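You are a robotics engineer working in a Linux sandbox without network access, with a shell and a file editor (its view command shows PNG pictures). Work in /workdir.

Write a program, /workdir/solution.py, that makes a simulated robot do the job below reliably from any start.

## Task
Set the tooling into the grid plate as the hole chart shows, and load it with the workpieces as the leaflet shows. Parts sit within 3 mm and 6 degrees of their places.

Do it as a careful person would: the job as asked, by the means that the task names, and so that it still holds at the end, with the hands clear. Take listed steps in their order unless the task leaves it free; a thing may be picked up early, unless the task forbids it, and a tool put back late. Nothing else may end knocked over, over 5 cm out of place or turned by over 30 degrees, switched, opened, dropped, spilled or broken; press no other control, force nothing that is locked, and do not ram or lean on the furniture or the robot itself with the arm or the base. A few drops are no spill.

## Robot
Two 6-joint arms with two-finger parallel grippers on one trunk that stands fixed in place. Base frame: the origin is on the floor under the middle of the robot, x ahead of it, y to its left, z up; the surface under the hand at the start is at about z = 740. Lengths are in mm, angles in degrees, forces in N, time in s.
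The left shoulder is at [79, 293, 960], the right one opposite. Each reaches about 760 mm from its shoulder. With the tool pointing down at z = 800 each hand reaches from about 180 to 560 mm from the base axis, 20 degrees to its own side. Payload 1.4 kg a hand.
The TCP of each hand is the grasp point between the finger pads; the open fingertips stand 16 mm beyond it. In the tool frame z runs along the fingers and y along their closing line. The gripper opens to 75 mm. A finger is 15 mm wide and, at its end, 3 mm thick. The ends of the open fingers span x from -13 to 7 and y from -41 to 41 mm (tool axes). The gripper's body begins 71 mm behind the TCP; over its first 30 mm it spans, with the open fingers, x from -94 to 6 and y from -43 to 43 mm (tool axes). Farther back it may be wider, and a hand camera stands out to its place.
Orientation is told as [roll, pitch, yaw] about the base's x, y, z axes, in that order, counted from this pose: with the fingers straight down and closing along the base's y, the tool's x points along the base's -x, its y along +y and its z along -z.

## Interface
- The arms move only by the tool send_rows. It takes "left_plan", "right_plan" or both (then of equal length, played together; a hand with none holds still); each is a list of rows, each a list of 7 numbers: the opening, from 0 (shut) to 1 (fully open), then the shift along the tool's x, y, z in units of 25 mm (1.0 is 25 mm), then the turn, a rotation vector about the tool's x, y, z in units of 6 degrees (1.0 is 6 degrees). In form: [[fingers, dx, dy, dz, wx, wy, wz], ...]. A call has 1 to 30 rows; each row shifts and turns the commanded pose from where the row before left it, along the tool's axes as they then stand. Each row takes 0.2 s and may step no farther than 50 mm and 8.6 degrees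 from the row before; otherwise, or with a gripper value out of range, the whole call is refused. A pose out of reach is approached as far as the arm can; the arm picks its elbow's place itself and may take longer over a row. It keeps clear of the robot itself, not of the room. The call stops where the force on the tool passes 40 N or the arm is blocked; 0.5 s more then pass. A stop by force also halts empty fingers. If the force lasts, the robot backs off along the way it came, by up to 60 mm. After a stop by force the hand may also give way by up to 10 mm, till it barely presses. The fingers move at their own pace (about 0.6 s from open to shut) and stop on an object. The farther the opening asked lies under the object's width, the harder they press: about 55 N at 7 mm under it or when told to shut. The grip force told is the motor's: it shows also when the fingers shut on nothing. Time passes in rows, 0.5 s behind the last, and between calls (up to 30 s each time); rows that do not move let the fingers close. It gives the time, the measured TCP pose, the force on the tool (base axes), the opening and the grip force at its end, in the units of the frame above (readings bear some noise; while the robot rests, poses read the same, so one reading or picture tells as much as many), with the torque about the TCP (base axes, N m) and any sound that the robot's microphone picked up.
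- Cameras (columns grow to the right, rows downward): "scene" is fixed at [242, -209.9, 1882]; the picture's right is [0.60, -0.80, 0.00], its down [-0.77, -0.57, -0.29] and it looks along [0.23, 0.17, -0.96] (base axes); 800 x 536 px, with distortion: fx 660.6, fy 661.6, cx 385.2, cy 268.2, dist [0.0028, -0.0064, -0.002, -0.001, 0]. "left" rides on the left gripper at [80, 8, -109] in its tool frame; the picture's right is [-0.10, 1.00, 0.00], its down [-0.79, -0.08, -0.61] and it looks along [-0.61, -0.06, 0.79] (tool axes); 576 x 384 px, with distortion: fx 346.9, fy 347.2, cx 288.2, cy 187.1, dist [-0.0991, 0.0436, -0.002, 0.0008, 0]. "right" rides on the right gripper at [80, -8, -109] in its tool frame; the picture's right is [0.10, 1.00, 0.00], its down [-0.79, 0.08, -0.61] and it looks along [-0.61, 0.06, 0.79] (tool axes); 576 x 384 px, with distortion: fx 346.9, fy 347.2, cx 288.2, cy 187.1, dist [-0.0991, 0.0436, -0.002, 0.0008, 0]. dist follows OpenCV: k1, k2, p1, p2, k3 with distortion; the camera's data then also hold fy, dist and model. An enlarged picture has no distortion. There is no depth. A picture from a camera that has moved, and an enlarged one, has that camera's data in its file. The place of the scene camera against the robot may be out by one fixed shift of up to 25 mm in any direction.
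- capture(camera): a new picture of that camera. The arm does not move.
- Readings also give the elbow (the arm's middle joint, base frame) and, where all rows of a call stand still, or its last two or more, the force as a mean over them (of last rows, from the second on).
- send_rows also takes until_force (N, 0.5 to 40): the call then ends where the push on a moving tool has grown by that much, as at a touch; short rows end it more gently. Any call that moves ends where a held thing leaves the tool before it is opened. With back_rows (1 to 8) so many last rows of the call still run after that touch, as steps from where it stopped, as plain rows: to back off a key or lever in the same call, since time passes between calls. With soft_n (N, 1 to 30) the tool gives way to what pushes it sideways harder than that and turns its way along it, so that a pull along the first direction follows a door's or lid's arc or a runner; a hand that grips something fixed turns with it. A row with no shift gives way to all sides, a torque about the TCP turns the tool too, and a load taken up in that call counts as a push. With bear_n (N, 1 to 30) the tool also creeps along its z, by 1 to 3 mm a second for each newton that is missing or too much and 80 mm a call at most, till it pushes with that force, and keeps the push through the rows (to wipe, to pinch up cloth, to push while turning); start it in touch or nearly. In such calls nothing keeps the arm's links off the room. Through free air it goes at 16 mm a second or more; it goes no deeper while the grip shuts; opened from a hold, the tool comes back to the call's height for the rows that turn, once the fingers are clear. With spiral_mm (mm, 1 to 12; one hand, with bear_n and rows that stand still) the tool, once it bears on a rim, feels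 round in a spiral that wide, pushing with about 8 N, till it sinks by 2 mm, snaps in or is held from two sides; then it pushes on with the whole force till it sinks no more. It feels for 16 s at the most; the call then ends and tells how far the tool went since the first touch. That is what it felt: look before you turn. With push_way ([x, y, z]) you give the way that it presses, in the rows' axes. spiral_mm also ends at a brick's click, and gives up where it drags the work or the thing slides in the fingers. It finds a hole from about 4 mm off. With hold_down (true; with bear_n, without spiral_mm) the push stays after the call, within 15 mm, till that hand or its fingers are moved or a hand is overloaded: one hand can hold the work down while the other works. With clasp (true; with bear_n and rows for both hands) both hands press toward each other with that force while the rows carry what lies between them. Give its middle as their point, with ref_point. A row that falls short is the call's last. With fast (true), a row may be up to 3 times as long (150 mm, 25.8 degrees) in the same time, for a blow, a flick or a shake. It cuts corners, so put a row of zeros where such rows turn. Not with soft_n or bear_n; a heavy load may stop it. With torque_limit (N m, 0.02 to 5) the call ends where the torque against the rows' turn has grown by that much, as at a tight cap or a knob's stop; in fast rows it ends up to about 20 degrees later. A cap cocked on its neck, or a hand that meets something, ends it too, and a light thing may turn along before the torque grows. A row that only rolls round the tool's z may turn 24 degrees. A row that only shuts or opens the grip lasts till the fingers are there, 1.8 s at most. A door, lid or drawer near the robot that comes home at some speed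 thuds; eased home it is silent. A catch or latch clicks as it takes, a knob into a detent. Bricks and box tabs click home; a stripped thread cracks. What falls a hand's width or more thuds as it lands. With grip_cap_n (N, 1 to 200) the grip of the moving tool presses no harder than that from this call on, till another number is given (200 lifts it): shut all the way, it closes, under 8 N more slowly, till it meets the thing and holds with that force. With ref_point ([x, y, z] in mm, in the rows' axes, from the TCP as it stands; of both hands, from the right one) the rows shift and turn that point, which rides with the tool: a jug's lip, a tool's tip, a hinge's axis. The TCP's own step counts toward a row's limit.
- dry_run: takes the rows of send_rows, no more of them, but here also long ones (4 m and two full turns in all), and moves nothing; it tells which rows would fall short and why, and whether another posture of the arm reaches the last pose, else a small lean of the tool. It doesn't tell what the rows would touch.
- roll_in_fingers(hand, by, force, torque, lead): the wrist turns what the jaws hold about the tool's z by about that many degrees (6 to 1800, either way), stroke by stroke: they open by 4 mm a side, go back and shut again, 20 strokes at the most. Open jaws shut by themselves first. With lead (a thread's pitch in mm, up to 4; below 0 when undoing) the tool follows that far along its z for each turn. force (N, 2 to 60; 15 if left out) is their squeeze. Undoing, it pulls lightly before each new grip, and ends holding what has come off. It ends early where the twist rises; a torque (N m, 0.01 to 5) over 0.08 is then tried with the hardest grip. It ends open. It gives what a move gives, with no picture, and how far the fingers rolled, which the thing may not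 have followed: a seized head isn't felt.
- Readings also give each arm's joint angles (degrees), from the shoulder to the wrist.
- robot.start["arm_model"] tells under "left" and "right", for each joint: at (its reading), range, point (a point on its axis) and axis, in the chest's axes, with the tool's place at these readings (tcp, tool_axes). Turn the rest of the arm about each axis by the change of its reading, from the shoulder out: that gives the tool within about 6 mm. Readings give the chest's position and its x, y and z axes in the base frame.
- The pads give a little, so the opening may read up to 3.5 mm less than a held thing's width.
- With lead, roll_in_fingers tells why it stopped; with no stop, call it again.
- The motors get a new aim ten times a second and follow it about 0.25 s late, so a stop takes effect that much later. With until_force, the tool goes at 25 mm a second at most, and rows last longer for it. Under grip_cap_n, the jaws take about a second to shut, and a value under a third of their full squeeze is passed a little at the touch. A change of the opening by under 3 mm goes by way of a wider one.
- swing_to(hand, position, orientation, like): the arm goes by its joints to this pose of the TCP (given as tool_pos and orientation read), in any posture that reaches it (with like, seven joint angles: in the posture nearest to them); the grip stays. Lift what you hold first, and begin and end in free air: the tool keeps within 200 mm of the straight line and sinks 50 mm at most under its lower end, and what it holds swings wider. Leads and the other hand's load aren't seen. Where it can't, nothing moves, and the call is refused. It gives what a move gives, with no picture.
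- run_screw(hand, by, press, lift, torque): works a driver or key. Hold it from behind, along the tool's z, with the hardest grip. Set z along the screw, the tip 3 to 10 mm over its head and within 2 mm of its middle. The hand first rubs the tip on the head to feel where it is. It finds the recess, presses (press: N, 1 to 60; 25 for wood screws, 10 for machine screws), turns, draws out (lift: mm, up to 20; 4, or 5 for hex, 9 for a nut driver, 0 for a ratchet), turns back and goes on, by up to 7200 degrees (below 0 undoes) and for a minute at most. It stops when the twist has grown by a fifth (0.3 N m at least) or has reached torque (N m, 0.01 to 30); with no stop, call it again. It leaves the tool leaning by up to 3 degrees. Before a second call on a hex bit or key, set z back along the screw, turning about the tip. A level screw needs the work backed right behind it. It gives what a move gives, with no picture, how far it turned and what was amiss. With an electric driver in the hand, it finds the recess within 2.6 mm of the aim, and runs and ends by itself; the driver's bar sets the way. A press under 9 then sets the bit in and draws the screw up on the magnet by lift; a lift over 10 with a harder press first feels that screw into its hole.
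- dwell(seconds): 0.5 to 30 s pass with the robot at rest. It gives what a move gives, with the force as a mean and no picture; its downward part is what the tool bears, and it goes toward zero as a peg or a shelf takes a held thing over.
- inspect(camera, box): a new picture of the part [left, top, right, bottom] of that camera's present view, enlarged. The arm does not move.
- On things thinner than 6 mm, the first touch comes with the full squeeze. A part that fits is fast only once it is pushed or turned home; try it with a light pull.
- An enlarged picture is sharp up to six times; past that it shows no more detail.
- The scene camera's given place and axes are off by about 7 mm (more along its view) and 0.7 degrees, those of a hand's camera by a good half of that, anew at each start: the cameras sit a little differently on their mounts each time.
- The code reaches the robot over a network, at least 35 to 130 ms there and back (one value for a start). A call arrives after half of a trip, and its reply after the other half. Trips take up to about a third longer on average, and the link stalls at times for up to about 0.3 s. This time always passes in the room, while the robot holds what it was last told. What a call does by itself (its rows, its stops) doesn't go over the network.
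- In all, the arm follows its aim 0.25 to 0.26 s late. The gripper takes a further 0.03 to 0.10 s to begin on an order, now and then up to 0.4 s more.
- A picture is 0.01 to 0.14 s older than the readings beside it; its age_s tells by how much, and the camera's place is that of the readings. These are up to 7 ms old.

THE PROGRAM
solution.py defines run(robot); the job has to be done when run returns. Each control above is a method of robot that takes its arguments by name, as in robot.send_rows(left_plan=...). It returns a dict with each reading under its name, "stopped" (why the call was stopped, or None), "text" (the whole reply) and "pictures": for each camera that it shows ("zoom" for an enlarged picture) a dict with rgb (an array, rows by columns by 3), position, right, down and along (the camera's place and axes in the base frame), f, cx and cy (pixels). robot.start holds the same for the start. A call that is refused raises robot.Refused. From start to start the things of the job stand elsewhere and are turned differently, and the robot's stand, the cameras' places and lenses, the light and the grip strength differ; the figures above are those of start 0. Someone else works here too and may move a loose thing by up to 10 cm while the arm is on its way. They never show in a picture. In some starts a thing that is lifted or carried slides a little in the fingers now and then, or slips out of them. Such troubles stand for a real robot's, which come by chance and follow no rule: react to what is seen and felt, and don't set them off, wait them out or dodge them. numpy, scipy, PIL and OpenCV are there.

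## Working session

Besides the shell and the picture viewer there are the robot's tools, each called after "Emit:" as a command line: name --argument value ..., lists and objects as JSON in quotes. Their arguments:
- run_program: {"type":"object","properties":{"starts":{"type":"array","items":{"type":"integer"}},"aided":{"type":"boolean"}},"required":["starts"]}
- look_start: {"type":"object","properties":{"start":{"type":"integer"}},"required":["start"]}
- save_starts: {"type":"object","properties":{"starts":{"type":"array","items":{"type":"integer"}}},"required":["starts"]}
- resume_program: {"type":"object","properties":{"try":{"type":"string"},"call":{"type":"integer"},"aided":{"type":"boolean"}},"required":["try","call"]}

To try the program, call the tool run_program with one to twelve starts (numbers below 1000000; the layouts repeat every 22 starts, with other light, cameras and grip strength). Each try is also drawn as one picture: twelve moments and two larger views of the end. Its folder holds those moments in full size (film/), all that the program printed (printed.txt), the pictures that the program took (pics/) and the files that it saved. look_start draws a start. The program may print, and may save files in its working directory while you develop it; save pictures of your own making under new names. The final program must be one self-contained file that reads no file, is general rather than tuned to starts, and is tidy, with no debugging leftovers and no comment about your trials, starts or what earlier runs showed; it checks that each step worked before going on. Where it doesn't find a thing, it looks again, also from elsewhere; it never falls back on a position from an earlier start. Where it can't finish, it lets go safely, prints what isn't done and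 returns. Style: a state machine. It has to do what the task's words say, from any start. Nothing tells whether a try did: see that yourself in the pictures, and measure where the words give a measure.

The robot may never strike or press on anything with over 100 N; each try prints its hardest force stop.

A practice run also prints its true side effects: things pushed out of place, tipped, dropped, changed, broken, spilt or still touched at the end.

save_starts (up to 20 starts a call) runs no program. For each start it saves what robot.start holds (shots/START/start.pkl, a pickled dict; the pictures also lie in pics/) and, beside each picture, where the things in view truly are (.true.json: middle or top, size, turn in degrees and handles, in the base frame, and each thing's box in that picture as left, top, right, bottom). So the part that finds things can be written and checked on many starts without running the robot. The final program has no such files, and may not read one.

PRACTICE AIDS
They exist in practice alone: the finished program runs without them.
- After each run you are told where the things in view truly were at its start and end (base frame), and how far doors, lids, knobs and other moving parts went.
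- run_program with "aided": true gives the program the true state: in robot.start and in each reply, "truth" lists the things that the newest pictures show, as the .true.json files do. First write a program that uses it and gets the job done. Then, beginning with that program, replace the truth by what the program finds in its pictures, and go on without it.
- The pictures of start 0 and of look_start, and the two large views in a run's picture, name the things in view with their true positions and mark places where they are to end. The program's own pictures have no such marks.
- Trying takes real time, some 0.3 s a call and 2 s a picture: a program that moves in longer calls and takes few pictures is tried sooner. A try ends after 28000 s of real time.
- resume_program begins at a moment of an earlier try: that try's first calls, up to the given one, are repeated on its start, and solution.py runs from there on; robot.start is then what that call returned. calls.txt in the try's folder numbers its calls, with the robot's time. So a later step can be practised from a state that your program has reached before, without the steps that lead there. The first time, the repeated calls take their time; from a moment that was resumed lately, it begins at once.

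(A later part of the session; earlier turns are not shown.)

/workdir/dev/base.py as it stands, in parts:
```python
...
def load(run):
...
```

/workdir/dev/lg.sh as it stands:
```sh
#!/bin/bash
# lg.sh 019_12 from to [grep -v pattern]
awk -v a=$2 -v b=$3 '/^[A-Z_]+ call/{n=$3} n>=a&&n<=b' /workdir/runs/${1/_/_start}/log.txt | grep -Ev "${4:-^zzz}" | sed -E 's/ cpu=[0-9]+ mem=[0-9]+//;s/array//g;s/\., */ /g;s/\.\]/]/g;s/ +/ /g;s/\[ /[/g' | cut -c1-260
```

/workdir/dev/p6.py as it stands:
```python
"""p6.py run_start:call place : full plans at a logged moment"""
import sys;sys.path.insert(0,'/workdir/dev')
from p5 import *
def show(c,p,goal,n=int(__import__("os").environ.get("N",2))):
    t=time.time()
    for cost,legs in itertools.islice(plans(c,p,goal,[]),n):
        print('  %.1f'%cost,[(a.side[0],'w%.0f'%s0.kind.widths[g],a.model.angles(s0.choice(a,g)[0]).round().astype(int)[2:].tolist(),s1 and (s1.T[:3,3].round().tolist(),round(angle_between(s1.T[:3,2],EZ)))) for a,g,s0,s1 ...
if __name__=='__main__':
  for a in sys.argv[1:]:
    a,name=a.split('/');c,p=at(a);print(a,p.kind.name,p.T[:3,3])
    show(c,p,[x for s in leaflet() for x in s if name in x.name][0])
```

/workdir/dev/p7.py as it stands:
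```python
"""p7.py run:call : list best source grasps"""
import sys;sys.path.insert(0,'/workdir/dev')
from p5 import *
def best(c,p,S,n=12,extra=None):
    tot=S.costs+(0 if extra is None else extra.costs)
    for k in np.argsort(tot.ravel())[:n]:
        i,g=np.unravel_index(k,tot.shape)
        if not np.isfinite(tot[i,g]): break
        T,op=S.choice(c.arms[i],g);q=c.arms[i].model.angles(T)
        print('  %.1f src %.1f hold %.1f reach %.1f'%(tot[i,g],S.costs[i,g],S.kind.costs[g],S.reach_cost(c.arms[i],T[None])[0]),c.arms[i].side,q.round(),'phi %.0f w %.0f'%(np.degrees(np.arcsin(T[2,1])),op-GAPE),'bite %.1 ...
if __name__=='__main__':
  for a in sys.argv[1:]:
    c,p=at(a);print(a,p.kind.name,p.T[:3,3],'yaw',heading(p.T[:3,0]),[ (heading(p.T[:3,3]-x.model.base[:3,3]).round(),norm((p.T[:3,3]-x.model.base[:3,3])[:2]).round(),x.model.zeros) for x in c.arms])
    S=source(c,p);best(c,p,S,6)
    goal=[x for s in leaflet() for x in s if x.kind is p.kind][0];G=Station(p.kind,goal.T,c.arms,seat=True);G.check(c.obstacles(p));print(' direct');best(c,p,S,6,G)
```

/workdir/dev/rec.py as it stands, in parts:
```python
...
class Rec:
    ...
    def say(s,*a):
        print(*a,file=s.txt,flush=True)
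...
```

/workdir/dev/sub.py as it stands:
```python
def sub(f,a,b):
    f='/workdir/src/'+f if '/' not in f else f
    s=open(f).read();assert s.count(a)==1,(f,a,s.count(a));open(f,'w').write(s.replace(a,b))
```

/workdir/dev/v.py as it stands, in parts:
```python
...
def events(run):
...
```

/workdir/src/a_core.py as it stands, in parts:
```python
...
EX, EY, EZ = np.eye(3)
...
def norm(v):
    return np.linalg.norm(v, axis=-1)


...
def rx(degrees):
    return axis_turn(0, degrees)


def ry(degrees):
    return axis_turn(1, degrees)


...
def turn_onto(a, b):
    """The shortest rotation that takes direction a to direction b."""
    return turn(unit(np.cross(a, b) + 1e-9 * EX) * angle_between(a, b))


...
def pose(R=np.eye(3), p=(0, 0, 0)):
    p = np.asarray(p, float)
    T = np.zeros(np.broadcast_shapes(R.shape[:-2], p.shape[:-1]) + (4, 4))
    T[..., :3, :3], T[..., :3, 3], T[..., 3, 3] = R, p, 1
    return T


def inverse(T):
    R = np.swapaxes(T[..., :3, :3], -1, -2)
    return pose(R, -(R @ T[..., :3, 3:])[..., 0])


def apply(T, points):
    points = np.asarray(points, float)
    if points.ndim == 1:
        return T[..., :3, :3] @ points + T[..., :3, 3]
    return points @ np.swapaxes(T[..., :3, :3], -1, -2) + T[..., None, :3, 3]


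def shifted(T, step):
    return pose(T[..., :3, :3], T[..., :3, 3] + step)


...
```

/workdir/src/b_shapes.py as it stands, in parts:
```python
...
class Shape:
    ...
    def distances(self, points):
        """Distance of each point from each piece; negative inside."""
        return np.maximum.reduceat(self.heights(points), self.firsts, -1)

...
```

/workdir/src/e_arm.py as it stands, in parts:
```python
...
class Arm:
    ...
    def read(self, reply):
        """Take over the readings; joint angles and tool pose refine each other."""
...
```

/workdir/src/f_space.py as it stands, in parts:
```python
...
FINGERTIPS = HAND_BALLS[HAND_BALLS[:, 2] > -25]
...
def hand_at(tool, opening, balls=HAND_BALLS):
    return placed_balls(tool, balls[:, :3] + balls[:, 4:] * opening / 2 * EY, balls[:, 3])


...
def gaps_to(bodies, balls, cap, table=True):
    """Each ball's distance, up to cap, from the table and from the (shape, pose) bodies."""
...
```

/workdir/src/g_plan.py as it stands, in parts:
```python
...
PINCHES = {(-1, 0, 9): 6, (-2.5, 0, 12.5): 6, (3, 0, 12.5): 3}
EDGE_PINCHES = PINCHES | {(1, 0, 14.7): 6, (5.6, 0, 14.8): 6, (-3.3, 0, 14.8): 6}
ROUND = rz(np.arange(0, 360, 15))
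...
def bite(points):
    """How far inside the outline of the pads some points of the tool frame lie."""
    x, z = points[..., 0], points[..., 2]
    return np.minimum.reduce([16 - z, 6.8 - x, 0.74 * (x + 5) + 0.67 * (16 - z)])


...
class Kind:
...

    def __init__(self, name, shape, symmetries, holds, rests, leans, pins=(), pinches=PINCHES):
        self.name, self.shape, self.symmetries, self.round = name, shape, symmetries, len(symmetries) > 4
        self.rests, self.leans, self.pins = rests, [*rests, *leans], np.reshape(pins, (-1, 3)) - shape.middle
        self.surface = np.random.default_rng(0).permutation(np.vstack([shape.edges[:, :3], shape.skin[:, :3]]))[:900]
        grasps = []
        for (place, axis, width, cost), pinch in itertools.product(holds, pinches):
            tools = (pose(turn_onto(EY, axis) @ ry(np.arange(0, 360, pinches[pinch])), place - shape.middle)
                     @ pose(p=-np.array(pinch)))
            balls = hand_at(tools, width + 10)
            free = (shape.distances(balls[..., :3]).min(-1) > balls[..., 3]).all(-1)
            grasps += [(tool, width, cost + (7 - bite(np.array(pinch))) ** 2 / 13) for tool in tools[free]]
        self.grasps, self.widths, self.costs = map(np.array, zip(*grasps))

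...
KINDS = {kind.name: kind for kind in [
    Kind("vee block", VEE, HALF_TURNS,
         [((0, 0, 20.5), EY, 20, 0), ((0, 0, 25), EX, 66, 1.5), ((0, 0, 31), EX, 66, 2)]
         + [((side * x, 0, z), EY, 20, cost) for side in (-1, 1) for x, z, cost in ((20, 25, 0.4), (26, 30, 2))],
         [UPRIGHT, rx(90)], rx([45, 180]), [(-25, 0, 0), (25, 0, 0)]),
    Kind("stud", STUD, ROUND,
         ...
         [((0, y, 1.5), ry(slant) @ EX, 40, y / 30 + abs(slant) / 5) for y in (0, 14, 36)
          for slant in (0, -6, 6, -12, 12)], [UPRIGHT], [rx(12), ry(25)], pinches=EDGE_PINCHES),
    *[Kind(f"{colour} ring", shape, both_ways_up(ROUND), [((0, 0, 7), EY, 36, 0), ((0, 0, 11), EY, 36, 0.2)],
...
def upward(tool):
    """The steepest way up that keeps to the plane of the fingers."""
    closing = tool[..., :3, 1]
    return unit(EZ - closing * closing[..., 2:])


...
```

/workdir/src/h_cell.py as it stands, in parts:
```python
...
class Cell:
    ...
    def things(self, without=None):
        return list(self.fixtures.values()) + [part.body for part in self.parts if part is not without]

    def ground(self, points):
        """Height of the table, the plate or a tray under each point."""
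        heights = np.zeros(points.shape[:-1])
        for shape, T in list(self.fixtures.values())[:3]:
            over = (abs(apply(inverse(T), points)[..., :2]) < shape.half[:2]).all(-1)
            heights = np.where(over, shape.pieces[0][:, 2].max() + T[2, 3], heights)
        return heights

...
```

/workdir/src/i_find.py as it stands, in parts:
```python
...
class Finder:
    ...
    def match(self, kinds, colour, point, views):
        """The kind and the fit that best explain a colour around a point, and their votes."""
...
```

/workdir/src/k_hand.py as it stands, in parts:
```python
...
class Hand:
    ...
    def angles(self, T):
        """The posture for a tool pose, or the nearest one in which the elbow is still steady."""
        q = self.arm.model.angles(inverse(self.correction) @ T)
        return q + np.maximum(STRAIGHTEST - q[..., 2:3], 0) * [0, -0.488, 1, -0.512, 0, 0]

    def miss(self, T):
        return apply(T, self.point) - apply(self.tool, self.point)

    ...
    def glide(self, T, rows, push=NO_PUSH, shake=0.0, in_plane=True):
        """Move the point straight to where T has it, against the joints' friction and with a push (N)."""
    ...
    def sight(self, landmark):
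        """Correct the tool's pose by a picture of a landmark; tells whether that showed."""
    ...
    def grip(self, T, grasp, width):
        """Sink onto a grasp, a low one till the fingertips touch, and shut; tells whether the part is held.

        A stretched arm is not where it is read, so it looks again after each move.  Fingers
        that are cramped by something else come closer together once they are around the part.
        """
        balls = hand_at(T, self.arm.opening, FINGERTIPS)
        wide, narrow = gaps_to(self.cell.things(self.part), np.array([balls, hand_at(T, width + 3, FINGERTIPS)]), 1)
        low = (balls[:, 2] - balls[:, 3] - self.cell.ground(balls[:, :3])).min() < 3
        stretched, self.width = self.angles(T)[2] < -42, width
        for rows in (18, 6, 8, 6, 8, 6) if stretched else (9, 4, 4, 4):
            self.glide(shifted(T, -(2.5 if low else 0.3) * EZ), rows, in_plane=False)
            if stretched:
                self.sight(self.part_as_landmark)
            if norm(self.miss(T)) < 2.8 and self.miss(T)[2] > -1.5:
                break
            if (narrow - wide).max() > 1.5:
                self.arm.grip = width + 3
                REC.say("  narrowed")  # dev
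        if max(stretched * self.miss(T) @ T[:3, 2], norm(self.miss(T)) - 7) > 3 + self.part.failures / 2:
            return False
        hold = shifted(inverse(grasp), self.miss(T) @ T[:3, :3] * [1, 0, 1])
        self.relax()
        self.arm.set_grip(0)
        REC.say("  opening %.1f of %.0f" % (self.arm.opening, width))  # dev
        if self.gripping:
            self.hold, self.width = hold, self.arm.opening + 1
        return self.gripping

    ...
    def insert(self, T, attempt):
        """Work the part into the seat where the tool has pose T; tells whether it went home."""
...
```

```bash
cd /workdir && for r in 021_97 024_119 025_141 027_163; do echo == $r; dev/lg.sh $r 0 2000 | grep -A22 -m1 "PLAN.*vee block" | grep -v "settle\|align" | cut -c1-150; done; python - <<'E'
import sys;sys.path.insert(0,'/workdir/dev')
import base,glob,pickle
for st in range(44,66):
    r=glob.glob('runs/01[5-7]_start%d'%st)[-1];s=pickle.load(open(r+'/log.pkl','rb'))[3]
    print(st%22,[(x['centre'],x['yaw']) for x in s['truth'] if 'name' in x['name']],end='; ')
E
```

```text
== 021_97
PLAN call 187 t=285 vee block at A5-A7
 plan 27.4 [('left', 'anyhow 0 0 0', ([-22 81 -47 -88 -3 -54]), None)] [inf inf inf 27.35]
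PICK call 187 t=285 vee block at A5-A7
 sight 0.75 [1.22 1.3 -0.62]
 sight 0.76 [2.02 2.7 -0.65]
 glide [2.01 -2.91 3.32] [-0. -0.33 -0.37] [-4. 2.3 1.4]
 glide [1.18 -0.27 3.39] [-0.1 -0.43 -0.12] [1.7 -1.3 -0.2]
 opening 31.5 of 33
 glide [-2.22 -0.19 0.61] [0.33 0.44 -0.08] [6.2 -2.4 -5.1]
CARRY call 200 t=316 vee block at A5-A7
 hold 0.72 (first 0.62) [1.45 -1.29 0.75 0.68 0.29 0.23] opening 31.5
 target [-205. -55. 18] False 5.2
PUT call 203 t=322 vee block at A5-A7
 hold 0.73 (first 0.72) [-0.25 -0.02 0.27 0.14 -0.15 -0.07] opening 31.5
 glide [-0.04 1.84 1.75] [0.21 -0.08 0.1 ] [-1.5 1.1 -0.5]
 glide [-2.05 0.06 -2.69] [0.59 0.34 -0.03] [1.4 -0.3 -1.4]
 glide [-0.54 0.66 -2.36] [0.24 0.02 -0.06] [1.7 0. -2.1]
EXAMINE call 210 t=333 vee block at A5-A7
 measure vee block 0.76/0.38 [-203.84 -53.24 15.71] [1.16 1.76 -2.29] tilt 0 2
== 024_119
PLAN call 161 t=215 vee block at A5-A7
 plan 26.9 [('left', 'anyhow 0 0 0', ([-20 81 -47 -88 -9 -53]), None)] [inf inf inf 26.91]
PICK call 161 t=215 vee block at A5-A7
 sight 0.79 [0.38 1.48 -0.89] 1 q3 -35
 sight 0.77 [1.04 3.05 -0.67] 1 q3 -35
 glide [0.18 -4.79 1.86] [0.21 0.08 -0.51] [-10.6 4.1 4.5]
 sight 0.75 [-1.71 3.61 0.52] 1 q3 -47
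 glide [1.35 -3.97 3.81] [0.03 0.14 -0.46] [-3.7 1.4 2.7]
 sight 0.71 [-2.29 2.87 0.61] 1 q3 -51
 glide [1.13 -1.43 4.47] [-0.14 -0.3 -0.13] [0. -1. 0.8]
 sight 0.73 [-1.82 3.28 -0.23] 1 q3 -50
 opening 31.4 of 32
 glide [-3.04 -0.06 -1.51] [0.39 0.65 -0.08] [-3.5 0.4 -2.5]
CARRY call 178 t=249 vee block at A5-A7
 hold 0.81 (first 0.80) [-0.26 0.19 0.12 1.28 0.24 0.5 ] opening 31.4
 target [-205. -70. 18] False 6.4
PUT call 181 t=255 vee block at A5-A7
 hold 0.81 (first 0.78) [-0.11 -0.03 0.27 -0. 0.14 0.06] opening 31.4
 glide [1.07 0.55 2.7 ] [0.19 -0.07 0.17] [-1. 1.2 -0.6]
== 025_141
PLAN call 149 t=208 vee block at A5-A7
 plan 28.8 [('left', 'anyhow 0 0 0', ([-22 80 -41 -96 -1 -52]), None)] [inf inf inf 28.78]
PICK call 149 t=208 vee block at A5-A7
 sight 0.78 [1.71 2.14 -0.88] 1 q3 -31
 sight 0.77 [2.32 3.55 -1.1 ] 1 q3 -32
 sight 0.77 [2.18 3.67 -1.23] 1 q3 -32
 glide [0.9 -2.72 3.06] [-0.03 -0.09 -0.25] [-3. 0.7 1.9]
 glide [1.48 -2.32 2.84] [-0.21 -0.57 -0.21] [-6.6 1.6 4. ]
 opening 30.9 of 33
 glide [-0.03 -0.22 3.95] [0.19 -0.04 -0.1 ] [5.6 -2.5 -4.4]
CARRY call 164 t=240 vee block at A5-A7
 hold 0.70 (first 0.67) [0.99 1.07 2.89 -3.67 3.92 3.18] opening 30.9
 target [-205. -70. 18] False 4.9
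PUT call 167 t=246 vee block at A5-A7
 hold 0.74 (first 0.71) [-0.15 0.19 -0.1 -0.23 -0.34 -0.18] opening 30.9
 glide [0.19 3.28 1.33] [0.35 -0.04 0.35] [-0.5 0.8 -0.1]
 glide [-0.45 0.07 -0.57] [0.12 0.06 0.01] [-0.6 0.2 0.1]
 glide [-1.43 1.28 -3.45] [0.29 0.13 -0.05] [2.8 -1.2 -1.5]
== 027_163
PLAN call 162 t=228 vee block at A5-A7
 plan 28.4 [('left', 'anyhow 0 0 0', ([-23 79 -40 -95 5 -55]), None)] [inf inf inf 28.42]
PICK call 162 t=228 vee block at A5-A7
 sight 0.73 [0.79 1.96 0.3 ] 1 q3 -31
 sight 0.72 [1.11 3.27 -0.43] 1 q3 -31
 glide [1.73 -4.57 5.85] [0.09 -0.61 -0.41] [-4.4 1.5 2.3]
 glide [1. -1.29 4.1 ] [-0.25 -0.35 -0.08] [-1.2 0.5 0.7]
 glide [0.62 -1.04 3.51] [-0.21 -0.26 -0.06] [-7.5 2.6 3.2]
 opening 19.3 of 33
 glide [-1.48 -0.09 -1.11] [0.6 0.49 -0.19] [4.2 -2. -4.7]
CARRY call 176 t=262 vee block at A5-A7
 hold 0.37 (first 0.06) [-3.71 -0.02 2.35 33.87 11.07 -27.77] opening 19.3
STOP ['carry', 'destination'] there is nowhere to put the part [-24. 74. -38. -92. 5. -55]
RECOVER call 177 t=262 vee block at A5-A7
 glide [-3.19 -0.7 -1.4 ] [0.48 0.68 -0.31] [1.6 -0.7 -3.6]
CARRY call 180 t=268 vee block at A5-A7
 hold 0.62 (first 0.38) [0.22 0. -8.76 -4.61 8.01 -0.43] opening 19.3
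STOP ['carry', 'destination'] there is nowhere to put the part [-24. 70. -37. -88. 5. -56]
RECOVER call 181 t=268 vee block at A5-A7
 glide [-2.97 -1.57 -0.83] [0.54 0.91 -0.23] [1.1 0. -3.1]
0 [([522.0, -437.0, 761.0], -90.0)]; 1 [([530.0, -442.0, 761.0], -90.0)]; 2 [([555.0, -541.0, 761.0], -83.0)]; 3 [([580.0, -492.0, 761.0], -90.0)]; 4 [([530.0, -442.0, 761.0], -90.0)]; 5 [([530.0, -242.0, 761.0], -90.0)]; 6 [([539.0, -226.0, 761.0], -93.0)]; 7 [([530.0, -442.0, 761.0], -90.0)]; 8 [([586.0, -434.0, 761.0], -89.0)]; 9 [([573.0, -422.0, 761.0], -85.0)]; 10 [([530.0, -442.0, 761.0], -90.0)]; 11 [([530.0, -292.0, 761.0], -90.0)]; 12 [([555.0, -223.0, 761.0], -83.0)]; 13 [([529.0, -255.0, 761.0], -94.0)]; 14 [([580.0, -292.0, 761.0], -90.0)]; 15 [([580.0, -388.0, 761.0], -89.0)]; 16 [([560.0, -226.0, 761.0], -85.0)]; 17 [([599.0, -399.0, 761.0], -83.0)]; 18 [([529.0, -282.0, 761.0], -88.0)]; 19 [([530.0, -292.0, 761.0], -90.0)]; 20 [([510.0, -161.0, 761.0], -87.0)]; 21 [([504.0, -139.0, 761.0], -90.0)]; 
```

```bash
cd /workdir && cat > dev/bi.py <<'E'
"""bi.py glob : least bite of both pads in measured holds"""
import sys;sys.path.insert(0,'/workdir/dev')
from v import *
R=collections.defaultdict(list)
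for run in sorted(glob.glob('runs/'+sys.argv[1]+'_*')):
    prev=None
    for n,note,V,w in events(run):
        if note['tag']=='held' and prev!='held':
            k=KINDS[note['k']];x=V[-1][1];P=apply(inverse(x['tool'])@note['T'],k.surface)
            b=min(np.where(s*P[:,1]>min(x['op']/2,(s*P[bite(P)>-2,1]).max(initial=-9))-1,bite(P),-9).max() for s in(1,-1))
            R[note['k'].split()[-1]].append((round(b,1),run[5:].replace('start','')+':%d'%n))
        prev=note['tag']
for k,v in R.items():
    v.sort();print(k,len(v),np.percentile([a for a,_ in v],[10,25,50,90]),[(float(a),b) for a,b in v[:6]])
E
python dev/bi.py '02[5-8]'
```

```text
shaft 50 [2.9  4.72 7.   8.52] [(-0.1, '028_171:175'), (2.0, '028_193:195'), (2.3, '026_150:443'), (2.5, '027_149:279'), (2.9, '025_118:219'), (2.9, '027_161:179')]
block 108 [ 7.9   8.6  10.   11.86] [(3.2, '025_141:165'), (3.4, '027_163:177'), (3.6, '027_163:362'), (4.0, '028_207:258'), (7.5, '026_145:168'), (7.5, '027_153:172')]
stud 151 [6.7  8.45 8.8  9.6 ] [(3.5, '028_185:399'), (4.1, '025_141:358'), (4.1, '027_163:578'), (4.2, '025_140:732'), (5.5, '026_145:367'), (5.8, '027_164:338')]
mandrel 81 [5.2 5.9 6.6 7.8] [(4.1, '025_138:429'), (4.6, '026_143:390'), (4.7, '025_132:462'), (4.7, '026_158:435'), (4.9, '025_140:1116'), (5.0, '026_159:447')]
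nest 41 [4.3 6.4 8.2 9.7] [(1.5, '025_141:448'), (1.8, '028_157:443'), (2.3, '028_185:499'), (3.5, '027_163:690'), (4.3, '025_135:636'), (4.4, '028_207:225')]
nameplate 36 [2.75 3.58 4.45 7.6 ] [(-0.0, '028_171:577'), (1.5, '027_149:1209'), (2.3, '025_142:481'), (2.6, '027_163:744'), (2.9, '028_185:530'), (3.2, '027_152:480')]
ring 72 [5.73 8.1  8.5  9.19] [(4.2, '028_171:604'), (4.4, '026_150:565'), (5.0, '025_135:798'), (5.0, '026_143:555'), (5.3, '028_185:593'), (5.4, '028_184:824')]
knob 117 [7.06 7.7  8.1  8.8 ] [(3.7, '025_142:598'), (3.7, '026_143:622'), (4.7, '027_153:662'), (5.0, '027_164:649'), (5.1, '025_141:665'), (5.1, '026_156:617')]
```

```bash
cd /workdir && cat > /tmp/t.py <<'E'
import sys;sys.path.insert(0,'/workdir/dev')
from v import *
R=[]
for run in sorted(glob.glob('runs/02[5-8]_*')):
    prev=None
    for n,note,V,w in events(run):
        if note['tag']=='held' and prev!='held' and note['k']=='shaft':
            x=V[-1][1];H=inverse(x['tool'])@note['T'];s=np.arange(-60,61.);b=bite(apply(H,np.outer(s,EZ)))
            R.append((round(b.max(),1),int(abs(s[b.argmax()])),round(x['op']),run[5:].replace('start','')+':%d'%n))
        prev=note['tag']
print([(float(r[0]),*r[1:]) for r in sorted(R)][:22])
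E
python /tmp/t.py; grep -h "opening .* of" runs/02[5-8]_*/log.txt | awk '$2<2.6||$2>$4+4' | wc -l;  grep -h "opening .* of" runs/02[5-8]_*/log.txt | wc -l; for f in runs/02[4-8]_*/log.txt; do awk -v f=$f '/^PICK/{p=$0} /plan /{c=$2} /opening .* of/{if($2<2.6||$2>$4+4) print f,c,$0,p}' $f; done | sed -E 's/runs.|.log.txt|cpu=[0-9]+ mem=[0-9]+//g'
```

```text
[(-3.0, 57, 14, '028_171:175'), (-0.3, 6, 23, '026_150:443'), (-0.1, 34, 15, '025_118:219'), (0.0, 30, 15, '028_193:195'), (0.2, 17, 23, '025_139:170'), (0.3, 35, 18, '027_149:279'), (0.6, 3, 23, '027_161:179'), (0.7, 4, 23, '026_147:169'), (0.7, 8, 23, '025_132:565'), (0.9, 33, 15, '028_171:215'), (1.3, 34, 15, '025_140:1194'), (1.7, 53, 15, '027_149:349'), (2.1, 1, 23, '028_154:481'), (2.2, 1, 23, '026_146:457'), (3.4, 1, 23, '026_156:458'), (3.4, 4, 23, '025_135:666'), (3.5, 34, 15, '027_162:223'), (4.3, 33, 15, '028_184:218'), (4.5, 36, 15, '026_158:178'), (4.7, 1, 23, '026_150:467'), (4.8, 32, 15, '027_152:166'), (4.9, 3, 23, '028_184:712')]
5
670
024_start118 14.1   opening 0.0 of 13 PICK call 239 t=339  stud at A3
024_start118 22.0   opening 0.0 of 13 PICK call 821 t=1139  stud at D2
024_start118 23.4   opening 0.0 of 13 PICK call 865 t=1208  stud at D2
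024_start118 28.4   opening 0.0 of 13 PICK call 884 t=1241  stud at D2
024_start127 8.0   opening 0.0 of 20 PICK call 186 t=273  vee block at D5-D7
027_start149 32.0   opening 0.0 of 16 PICK call 310 t=384  shaft at A6-D6
027_start149 8.0   opening 0.0 of 20 PICK call 438 t=594  vee block at D5-D7
028_start185 29.5   opening 0.0 of 33 PICK call 186 t=289  vee block at A5-A7
028_start193 17.0   opening 0.0 of 40 PICK call 609 t=1008  nameplate at A2-D3
028_start193 35.2   opening 1.8 of 6 PICK call 662 t=1088  nameplate at A2-D3
```

```bash
cd /workdir && for a in "026_150 425 450" "025_132 548 566" "025_139 150 171" "027_161 160 180" "026_147 150 170" "028_154 465 482"; do echo == $a; dev/lg.sh $a "settle|align|^[A-Z]" | grep -B12 -m1 " hold" | cut -c1-170; done
```

```text
== 026_150 425 450
 shown knob nest at F2-J2 0.81 [-0.02 -0.71 -0.36 -0.08 0.19 -0.44]
 measure shaft 0.73/0.73 [155.72 -214.07 11.95] [1.66 1.5 0.87] tilt 90 2
 plan 13.3 [('right', ([-260 -10 12]), ([5 67 -32 -67 -1 -93]), ([60 44 5 -51 1 27])), ('left', ([50 62 45]), ([-60 52 -6 -34 6 -30]), ([-17 58 -24 -50 -6 106]))] [14.34 
 sight 0.73 [1.62 0.51 0.09] 1 q3 -24
 glide [4.1 -0.15 4.86] [-0.02 -1.08 -0.17] [-5.2 -0.5 1. ]
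 glide [3.7 -0.08 4.66] [-0.02 -0.95 -0.16] [0.4 -0.1 1.8]
 glide [3.74 -0.07 4.51] [-0.01 -0.95 -0.16] [2. -0.9 2.1]
 glide [3.4 -0.04 4.21] [-0.04 -0.88 -0.11] [0.3 0.3 0.1]
 opening 23.1 of 24
 glide [1.04 -0.54 6.37] [0.04 -0.19 -0.29] [7.2 1.7 -4.2]
 hold 0.68 (first 0.68) [-2.36 1.11 4.07 0.16 0.92 -0.27] opening 23.1
== 025_132 548 566
 plan 11.2 [('right', ([50 62 45]), ([-19 65 -28 -69 1 90]), ([32 55 -18 -65 -15 59]))] [11.19 11.19]
 sight 0.70 [1.64 0.5 0.47] 1 q3 -20
 sight 0.70 [1.84 2.03 0.49] 1 q3 -20
 sight 0.73 [1.94 1.81 0.32] 1 q3 -20
 glide [4.22 0.29 5.69] [-0.26 -0.74 0.19] [-1. 0.5 1. ]
 glide [3.77 0.16 4.2 ] [-0.29 -0.9 0.17] [-5.3 1.3 4. ]
 glide [3.6 0.07 4.66] [-0.27 -0.78 0.15] [-3.4 0.8 3. ]
 glide [3.02 -0.4 4. ] [-0.39 -0.7 0.08] [-3.7 1.8 4.2]
 opening 23.2 of 24
 glide [1.84 -0.25 6.94] [-0.25 -0.57 0.07] [4.5 -1.2 -4.8]
 hold 0.66 (first 0.64) [0.3 0.53 3. -0.71 -0.09 -0.21] opening 23.2
== 025_139 150 171
 measure shaft 0.70/0.69 [100.03 -465.72 12.1 ] [-0.58 0.3 1.42] tilt 90 2
 plan 16.4 [('right', ([-180 -310 12]), ([-22 74 -46 -58 -3 84]), ([-25 39 14 -53 -1 -0])), ('right', ([50 62 45]), ([-26 22 47 -93 0 1]), ([23 58 -28 -54 16 64]))] [inf 
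 sight 0.69 [1.15 0.93 -0.89] 1 q3 -36
 glide [-0.17 0.5 2.77] [-0.01 0.11 -0.07] [-6.4 1.3 1.5]
 sight 0.68 [1.63 1.09 -0.57] 1 q3 -46
 opening 23.0 of 24
 glide [-0.86 -0.12 1.82] [0.14 0.05 -0.19] [8.1 -4.4 -4.7]
 hold 0.64 (first 0.63) [-0.69 0.83 3.24 0.37 -0.55 1.01] opening 23.0
== 027_161 160 180
 hold 0.65 (first 0.64) [-0.19 1.07 2.07 1.24 -0.07 0.2 ] opening 23.0
== 026_147 150 170
 measure shaft 0.69/0.69 [134.97 -283.25 13.12] [1.94 0.24 1.72] tilt 90 2
 plan 15.7 [('right', ([-225 -455 12]), ([-5 69 -37 -65 11 107]), ([-41 44 4 -52 1 -5])), ('right', ([50 62 45]), ([-40 28 36 -92 -1 -6]), ([28 60 -25 -77 10 64]))] [inf 
 sight 0.76 [-0.33 -0.07 -0.69] 1 q3 -30
 glide [-0.34 -2.58 3.38] [0.1 0.06 -0.25] [-4.9 0. 3.2]
 opening 23.2 of 24
 glide [-0.07 -0.83 3.37] [-0.15 -0.26 -0.17] [9.6 -1.7 -3.8]
 hold 0.60 (first 0.59) [-0.59 0.86 1.46 -1.85 -0.38 -0.31] opening 23.2
== 028_154 465 482
 shown knob nest at F2-J2 0.85 [-0.02 0.14 0.06 -0.14 -0.27 -0.01]
 measure shaft 0.72/0.73 [110.56 -396.46 11.29] [-2.4 1.72 1.43] tilt 90 2
 plan 10.8 [('right', ([50 62 45]), ([-26 67 -33 -66 2 -83]), ([33 55 -18 -66 -13 59]))] [10.79 10.79]
 sight 0.78 [0.32 -0.94 -1.59] 1 q3 -26
 glide [2.51 -1.4 4.31] [-0.17 -0.69 -0.24] [-4. 2.3 1.3]
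 narrowed
 glide [0.64 -1.33 2.02] [0.12 -0.06 -0.14] [-3.2 1.5 1.9]
 opening 22.9 of 24
 glide [1.22 -0.59 4.73] [-0.14 -0.44 -0.18] [3.9 -1.7 -5.1]
 hold 0.71 (first 0.70) [0.68 -1.52 2. -1. 0.05 -0.2 ] opening 22.9
```

```bash
cd /workdir && python - <<'E'
import glob,re
for f in sorted(glob.glob('runs/02[0-8]_*/log.txt')):
    L=open(f).read().split('\n');out=[];state=None;picks=0;touched=False
    for l in L:
        m=re.match(r'([A-Z_]+) call (\d+) t=(\d+)',l)
        if m:
            prev=state;state,call,t=m.groups()
            if state=='CHOOSE': touched=False
            continue
        if 'opening' in l and ' of ' in l: picks+=1;touched=True
        m=re.match(r'  measure (.*) ([\d.]+)/([\d.]+) \[(.*)\] \[(.*)\] tilt',l)
        if m and state=='EXAMINE' and not touched:
            d=[float(x) for x in m[5].split()];s=max(float(m[2]),float(m[3]))
            if s<0.5 or d[0]**2+d[1]**2>100: out.append('%s@%s picks=%d after %s s=%.2f d=%.0f'%(m[1],call,picks,prev,s,(d[0]**2+d[1]**2)**.5))
    if out: print(f[5:17],out[:3])
E
```

```text
020_start69/ ['brass ring@663 picks=15 after PICK s=0.24 d=14']
020_start72/ ['blue knob@742 picks=17 after PICK s=0.12 d=18']
020_start74/ ['mandrel@414 picks=7 after PICK s=0.11 d=25']
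020_start77/ ['vee block@157 picks=0 after CHOOSE s=0.16 d=11']
020_start79/ ['shaft@752 picks=11 after PICK s=0.35 d=15']
020_start83/ ['mandrel@662 picks=9 after CHOOSE s=0.46 d=1']
021_start103 ['stud@165 picks=0 after CHOOSE s=0.45 d=1', 'stud@212 picks=0 after CHOOSE s=0.46 d=1', 'stud@264 picks=0 after CHOOSE s=0.46 d=2']
021_start92/ ['blue knob@605 picks=14 after CHOOSE s=0.21 d=21']
024_start118 ['orange knob@1213 picks=22 after CHOOSE s=0.30 d=2']
024_start119 ['mandrel@435 picks=9 after PICK s=0.09 d=13']
024_start124 ['vee block@163 picks=0 after PICK s=0.14 d=4']
025_start118 ['shaft@164 picks=0 after PICK s=0.33 d=7']
025_start132 ['orange knob@727 picks=17 after CHOOSE s=0.46 d=15']
025_start133 ['mandrel@398 picks=8 after CHOOSE s=0.30 d=7']
025_start140 ['vee block@201 picks=1 after PICK s=0.13 d=6']
026_start144 ['vee block@158 picks=0 after CHOOSE s=0.19 d=15']
027_start149 ['mandrel@675 picks=13 after CHOOSE s=0.17 d=11']
027_start163 ['vee block@296 picks=1 after PICK s=0.47 d=2']
028_start207 ['stud@157 picks=0 after PICK s=0.15 d=21']
```

```bash
cd /workdir && python - <<'E'
import sys;sys.path.insert(0,'dev')
from sub import sub
sub('src/g_plan.py','''EDGE_PINCHES = PINCHES | {(1, 0, 14.7): 6, (5.6, 0, 14.8): 6, (-3.3, 0, 14.8): 6}''',
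'''THIN_PINCHES = PINCHES | {(1, 0, 10.8): 3, (1, 0, 14.7): 6, (5.6, 0, 14.8): 6, (-3.3, 0, 14.8): 6}''')
sub('src/g_plan.py','pins=(), pinches=PINCHES):','pins=()):')
sub('src/g_plan.py','''        grasps = []
        for (place, axis, width, cost), pinch in itertools.product(holds, pinches):
            tools = (pose(turn_onto(EY, axis) @ ry(np.arange(0, 360, pinches[pinch])), place - shape.middle)
                     @ pose(p=-np.array(pinch)))
            balls = hand_at(tools, width + 10)
            free = (shape.distances(balls[..., :3]).min(-1) > balls[..., 3]).all(-1)
            grasps += [(tool, width, cost + (7 - bite(np.array(pinch))) ** 2 / 13) for tool in tools[free]]
''','''        grasps, thin = [], shape.half[2] < 2
        for (place, axis, width, cost), (pinch, step) in itertools.product(
                holds, (THIN_PINCHES if thin else PINCHES).items()):
            place = place - shape.middle
            tools = pose(turn_onto(EY, axis) @ ry(np.arange(0, 360, step)), place) @ pose(p=-np.array(pinch))
            balls = hand_at(tools, width + 10)
            depths = bite(apply(inverse(tools), place + thin * np.outer([-0.5, 0.5], width * EX))).min(-1)
            free = (shape.distances(balls[..., :3]).min(-1) > balls[..., 3]).all(-1) & (depths > 1)
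            grasps += [(tool, width, cost + (7 - depth) ** 2 / (4.5 if thin else 13))
                       for tool, depth in zip(tools[free], depths[free])]
''')
sub('src/g_plan.py',', [rx(12), ry(25)], pinches=EDGE_PINCHES),',', [rx(12), ry(25)]),')
sub('src/k_hand.py','''        wide, narrow = gaps_to(self.cell.things(self.part), np.array([balls, hand_at(T, width + 3, FINGERTIPS)]), 1)
        low = (balls[:, 2] - balls[:, 3] - self.cell.ground(balls[:, :3])).min() < 3
        stretched, self.width = self.angles(T)[2] < -42, width
        for rows in (18, 6, 8, 6, 8, 6) if stretched else (9, 4, 4, 4):
            self.glide(shifted(T, -(2.5 if low else 0.3) * EZ), rows, in_plane=False)
            if stretched:
                self.sight(self.part_as_landmark)
            if norm(self.miss(T)) < 2.8 and self.miss(T)[2] > -1.5:
                break
            if (narrow - wide).max() > 1.5:
                self.arm.grip = width + 3
                REC.say("  narrowed")  # dev
''','''        wide, narrow = gaps_to(self.cell.things(self.part), np.array([balls, hand_at(T, width + 3, FINGERTIPS)]), 2)
        low = (balls[:, 2] - balls[:, 3] - self.cell.ground(balls[:, :3])).min() < 3
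        cramped, stretched, self.width = (narrow - wide).max() > 1.2, self.angles(T)[2] < -40, width
        for round_, rows in enumerate((18, 6, 8, 6, 8, 6) if stretched else (9, 4, 4, 4)):
            self.glide(shifted(T, -(2.5 if low else 0.3) * upward(T)), rows, in_plane=False)
            if stretched:
                self.sight(self.part_as_landmark)
            if cramped and (round_ or norm(self.miss(T)) < 6):
                self.arm.grip, cramped = width + 3, False
                REC.say("  narrowed")  # dev
            elif norm(self.miss(T)) < 2.8 and self.miss(T)[2] > -1:
                break
''')
E
python dev/p7.py 028_193:609; python dev/p6.py 028_193:609/namep 028_193:662/namep; grep -n "PLAN.*nameplate" runs/02[78]*/log.txt | cut -c1-60 | head -30
```

```text
028_193:609 nameplate [  18.8 -320.5   19.1] yaw 7.232152253619557 [(np.float64(-52.0), np.float64(893.0), array([ 0.1,  0.7,  0.1, -2.2, -3.1,  2.8])), (np.float64(-10.0), np.float64(564.0), array([ 0. ,  0.9, -0.7, -3.2,  0.8, -0.8]))]
  11.1 src 11.1 hold 6.4 reach 2.7 right [  1.  71. -42. -38. -51. -80.] phi 5 w 40 bite 6.0 [-0.5 -0.8 -4.5]
  11.1 src 11.1 hold 6.4 reach 2.7 right [  1.  71. -42. -38. -51. -80.] phi 5 w 40 bite 5.9 [-0.5  0.8  4.5]
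  11.2 src 11.2 hold 6.5 reach 2.6 right [  0.  71. -42. -38. -48. -79.] phi 5 w 40 bite 5.9 [-0.5 -0.6 -4.5]
  11.2 src 11.2 hold 6.5 reach 2.6 right [  0.  71. -42. -38. -48. -79.] phi 5 w 40 bite 5.7 [-0.5  0.6  4.5]
  11.3 src 11.3 hold 6.5 reach 2.7 right [  2.  72. -41. -39. -54. -81.] phi 5 w 40 bite 6.2 [-0.5 -1.1 -4.5]
  11.3 src 11.3 hold 6.5 reach 2.7 right [  2.  72. -41. -39. -54. -81.] phi 5 w 40 bite 6.0 [-0.5  1.1  4.5]
 direct
  27.0 src 11.6 hold 6.8 reach 2.8 right [  3.  71. -42. -36. -51. -82.] phi 5 w 40 bite 5.5 [-0.5 14.8  4.5]
  28.8 src 11.1 hold 6.4 reach 2.7 right [  1.  71. -42. -38. -51. -80.] phi 5 w 40 bite 6.0 [-0.5 -0.8 -4.5]
  28.8 src 11.1 hold 6.4 reach 2.7 right [  1.  71. -42. -38. -51. -80.] phi 5 w 40 bite 5.9 [-0.5  0.8  4.5]
  32.0 src 12.6 hold 7.7 reach 2.9 right [  4.  71. -43. -33. -48. -85.] phi 5 w 40 bite 5.8 [-0.5 36.6  4.5]
  33.3 src 11.5 hold 6.8 reach 2.6 right [ -0.  71. -41. -40. -50. -78.] phi 5 w 40 bite 6.1 [-0.5 13.2 -4.5]
  33.4 src 11.7 hold 7.0 reach 2.7 right [  2.  71. -42. -36. -48. -81.] phi 5 w 40 bite 5.7 [-0.5 14.6  4.5]
028_193:609 nameplate [  18.8 -320.5   19.1]
  27.0 [('r', 'w40', [-42, -36, -51, -82], ([-38.0, 62.0, 40.0], 0))] 0s
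  27.0 [('r', 'w40', [-42, -36, -51, -82], ([-38.0, 62.0, 40.0], 0))] 24s
028_193:662 nameplate [  49.6 -321.9   17.4]
  inf [] 0s
  inf [] 0s
runs/027_start148/log.txt:416:PLAN call 535 t=840 cpu=98 mem
runs/027_start149/log.txt:519:PLAN call 1194 t=1588 cpu=222 
runs/027_start151/log.txt:380:PLAN call 492 t=750 cpu=111 me
runs/027_start152/log.txt:361:PLAN call 468 t=744 cpu=113 me
runs/027_start152/log.txt:394:PLAN call 499 t=798 cpu=116 me
runs/027_start153/log.txt:371:PLAN call 516 t=754 cpu=88 mem
runs/027_start161/log.txt:401:PLAN call 522 t=892 cpu=127 me
runs/027_start162/log.txt:488:PLAN call 610 t=1076 cpu=322 m
runs/027_start163/log.txt:543:PLAN call 735 t=1213 cpu=223 m
runs/027_start164/log.txt:363:PLAN call 487 t=796 cpu=98 mem
runs/028_start154/log.txt:384:PLAN call 499 t=820 cpu=91 mem
runs/028_start155/log.txt:395:PLAN call 519 t=858 cpu=129 me
runs/028_start157/log.txt:389:PLAN call 494 t=831 cpu=122 me
runs/028_start160/log.txt:406:PLAN call 521 t=883 cpu=129 me
runs/028_start160/log.txt:446:PLAN call 559 t=940 cpu=132 me
runs/028_start171/log.txt:426:PLAN call 568 t=938 cpu=132 me
runs/028_start184/log.txt:526:PLAN call 733 t=1249 cpu=290 m
runs/028_start185/log.txt:366:PLAN call 520 t=915 cpu=178 me
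runs/028_start193/log.txt:488:PLAN call 609 t=1008 cpu=134 m
runs/028_start193/log.txt:509:PLAN call 662 t=1088 cpu=163 m
runs/028_start193/log.txt:527:PLAN call 679 t=1117 cpu=169 m
runs/028_start193/log.txt:531:PLAN call 683 t=1129 cpu=176 m
runs/028_start193/log.txt:535:PLAN call 687 t=1143 cpu=183 m
runs/028_start207/log.txt:452:PLAN call 597 t=1010 cpu=263 m
```

```bash
cd /workdir && sed -i 's/(4.5 if thin else 13)/(7 if thin else 13)/' src/g_plan.py && N=4 python dev/p6.py 028_193:609/namep 028_171:568/namep & cd /workdir; sleep 1; N=1 python dev/p6.py 027_148:535/namep 027_149:1194/namep 027_151:492/namep 027_152:468/namep 027_153:516/namep 027_161:522/namep 027_162:610/namep 027_163:735/namep 027_164:487/namep 028_154:499/namep 028_155:519/namep 028_157:494/namep 028_160:521/namep 028_184:733/namep 028_185:520/namep| paste - -; wait
```

```text
027_148:535 nameplate [  30.8 -296.3   21.5]	  5.5 [('r', 'w40', [-42, -22, 48, 103], ([-38.0, 62.0, 40.0], 0))] 1s
027_149:1194 nameplate [  20.6 -319.6   20.5]	  23.5 [('r', 'w40', [-43, -36, -51, -82], ([-38.0, 62.0, 40.0], 0))] 1s
027_151:492 nameplate [   0.9 -311.5   21.1]	  3.4 [('r', 'w40', [-25, -28, -39, -103], ([-38.0, 62.0, 40.0], 0))] 2s
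027_152:468 nameplate [ -19.5 -332.5   22. ]	  7.1 [('l', 'w40', [-42, -70, -38, -38], ([-38.0, 62.0, 40.0], 0))] 1s
027_153:516 nameplate [ -24.1 -309.9   21. ]	  6.3 [('l', 'w40', [-44, -61, -37, -41], ([-38.0, 62.0, 40.0], 0))] 1s
027_161:522 nameplate [   1.1 -311.5   21. ]	  2.2 [('r', 'w40', [-25, -38, -22, -77], ([-38.0, 62.0, 40.0], 0))] 1s
027_162:610 nameplate [   7.7 -303.4   21.8]	  6.5 [('r', 'w40', [-46, -33, -50, -84], ([-38.0, 62.0, 40.0], 0))] 1s
027_163:735 nameplate [  -5.  -342.9   21.4]	  3.2 [('r', 'w40', [-25, -48, -44, -78], ([-38.0, 62.0, 40.0], 0))] 1s
027_164:487 nameplate [   0.4 -314.    21.4]	  2.1 [('r', 'w40', [-23, -36, -12, 99], ([-38.0, 62.0, 40.0], 0))] 1s
028_154:499 nameplate [  -6.6 -307.4   21.6]	  1.7 [('r', 'w40', [-21, -41, -19, -76], ([-38.0, 62.0, 40.0], 0))] 1s
028_155:519 nameplate [   1.6 -311.9   20.8]	  2.0 [('r', 'w40', [-22, -41, -17, -76], ([-38.0, 62.0, 40.0], 0))] 2s
028_157:494 nameplate [  -0.  -313.7   18.7]	  7.6 [('r', 'w40', [-41, -40, -53, -71], ([-38.0, 62.0, 40.0], 0))] 1s
028_160:521 nameplate [  10.3 -294.1   20.8]	  4.5 [('r', 'w40', [-25, -34, 53, 93], ([-38.0, 62.0, 40.0], 0))] 1s
028_184:733 nameplate [   6.8 -303.3   21.2]	  7.6 [('r', 'w40', [-47, -33, -50, -84], ([-38.0, 62.0, 40.0], 0))] 1s
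028_185:520 nameplate [  -5.2 -342.7   20.5]	  3.9 [('r', 'w40', [-26, -48, -44, -78], ([-38.0, 62.0, 40.0], 0))] 1s
028_193:609 nameplate [  18.8 -320.5   19.1]
  23.3 [('r', 'w40', [-42, -36, -51, -82], ([-38.0, 62.0, 40.0], 0))] 1s
  23.3 [('r', 'w40', [-42, -36, -51, -82], ([-38.0, 62.0, 40.0], 0))] 28s
  24.3 [('r', 'w40', [-42, -38, -51, -80], None)] 29s
  23.9 [('r', 'w41', [-44, -38, -51, -74], None)] 33s
028_171:568 nameplate [  18.8 -320.2   20.5]
  20.8 [('r', 'w40', [-41, -37, -51, -82], ([-38.0, 62.0, 40.0], 0))] 0s
  20.8 [('r', 'w40', [-41, -37, -51, -82], ([-38.0, 62.0, 40.0], 0))] 20s
  21.8 [('r', 'w40', [-40, -39, -51, -80], None)] 20s
  22.5 [('r', 'w42', [-42, -38, -51, -74], None)] 24s
```

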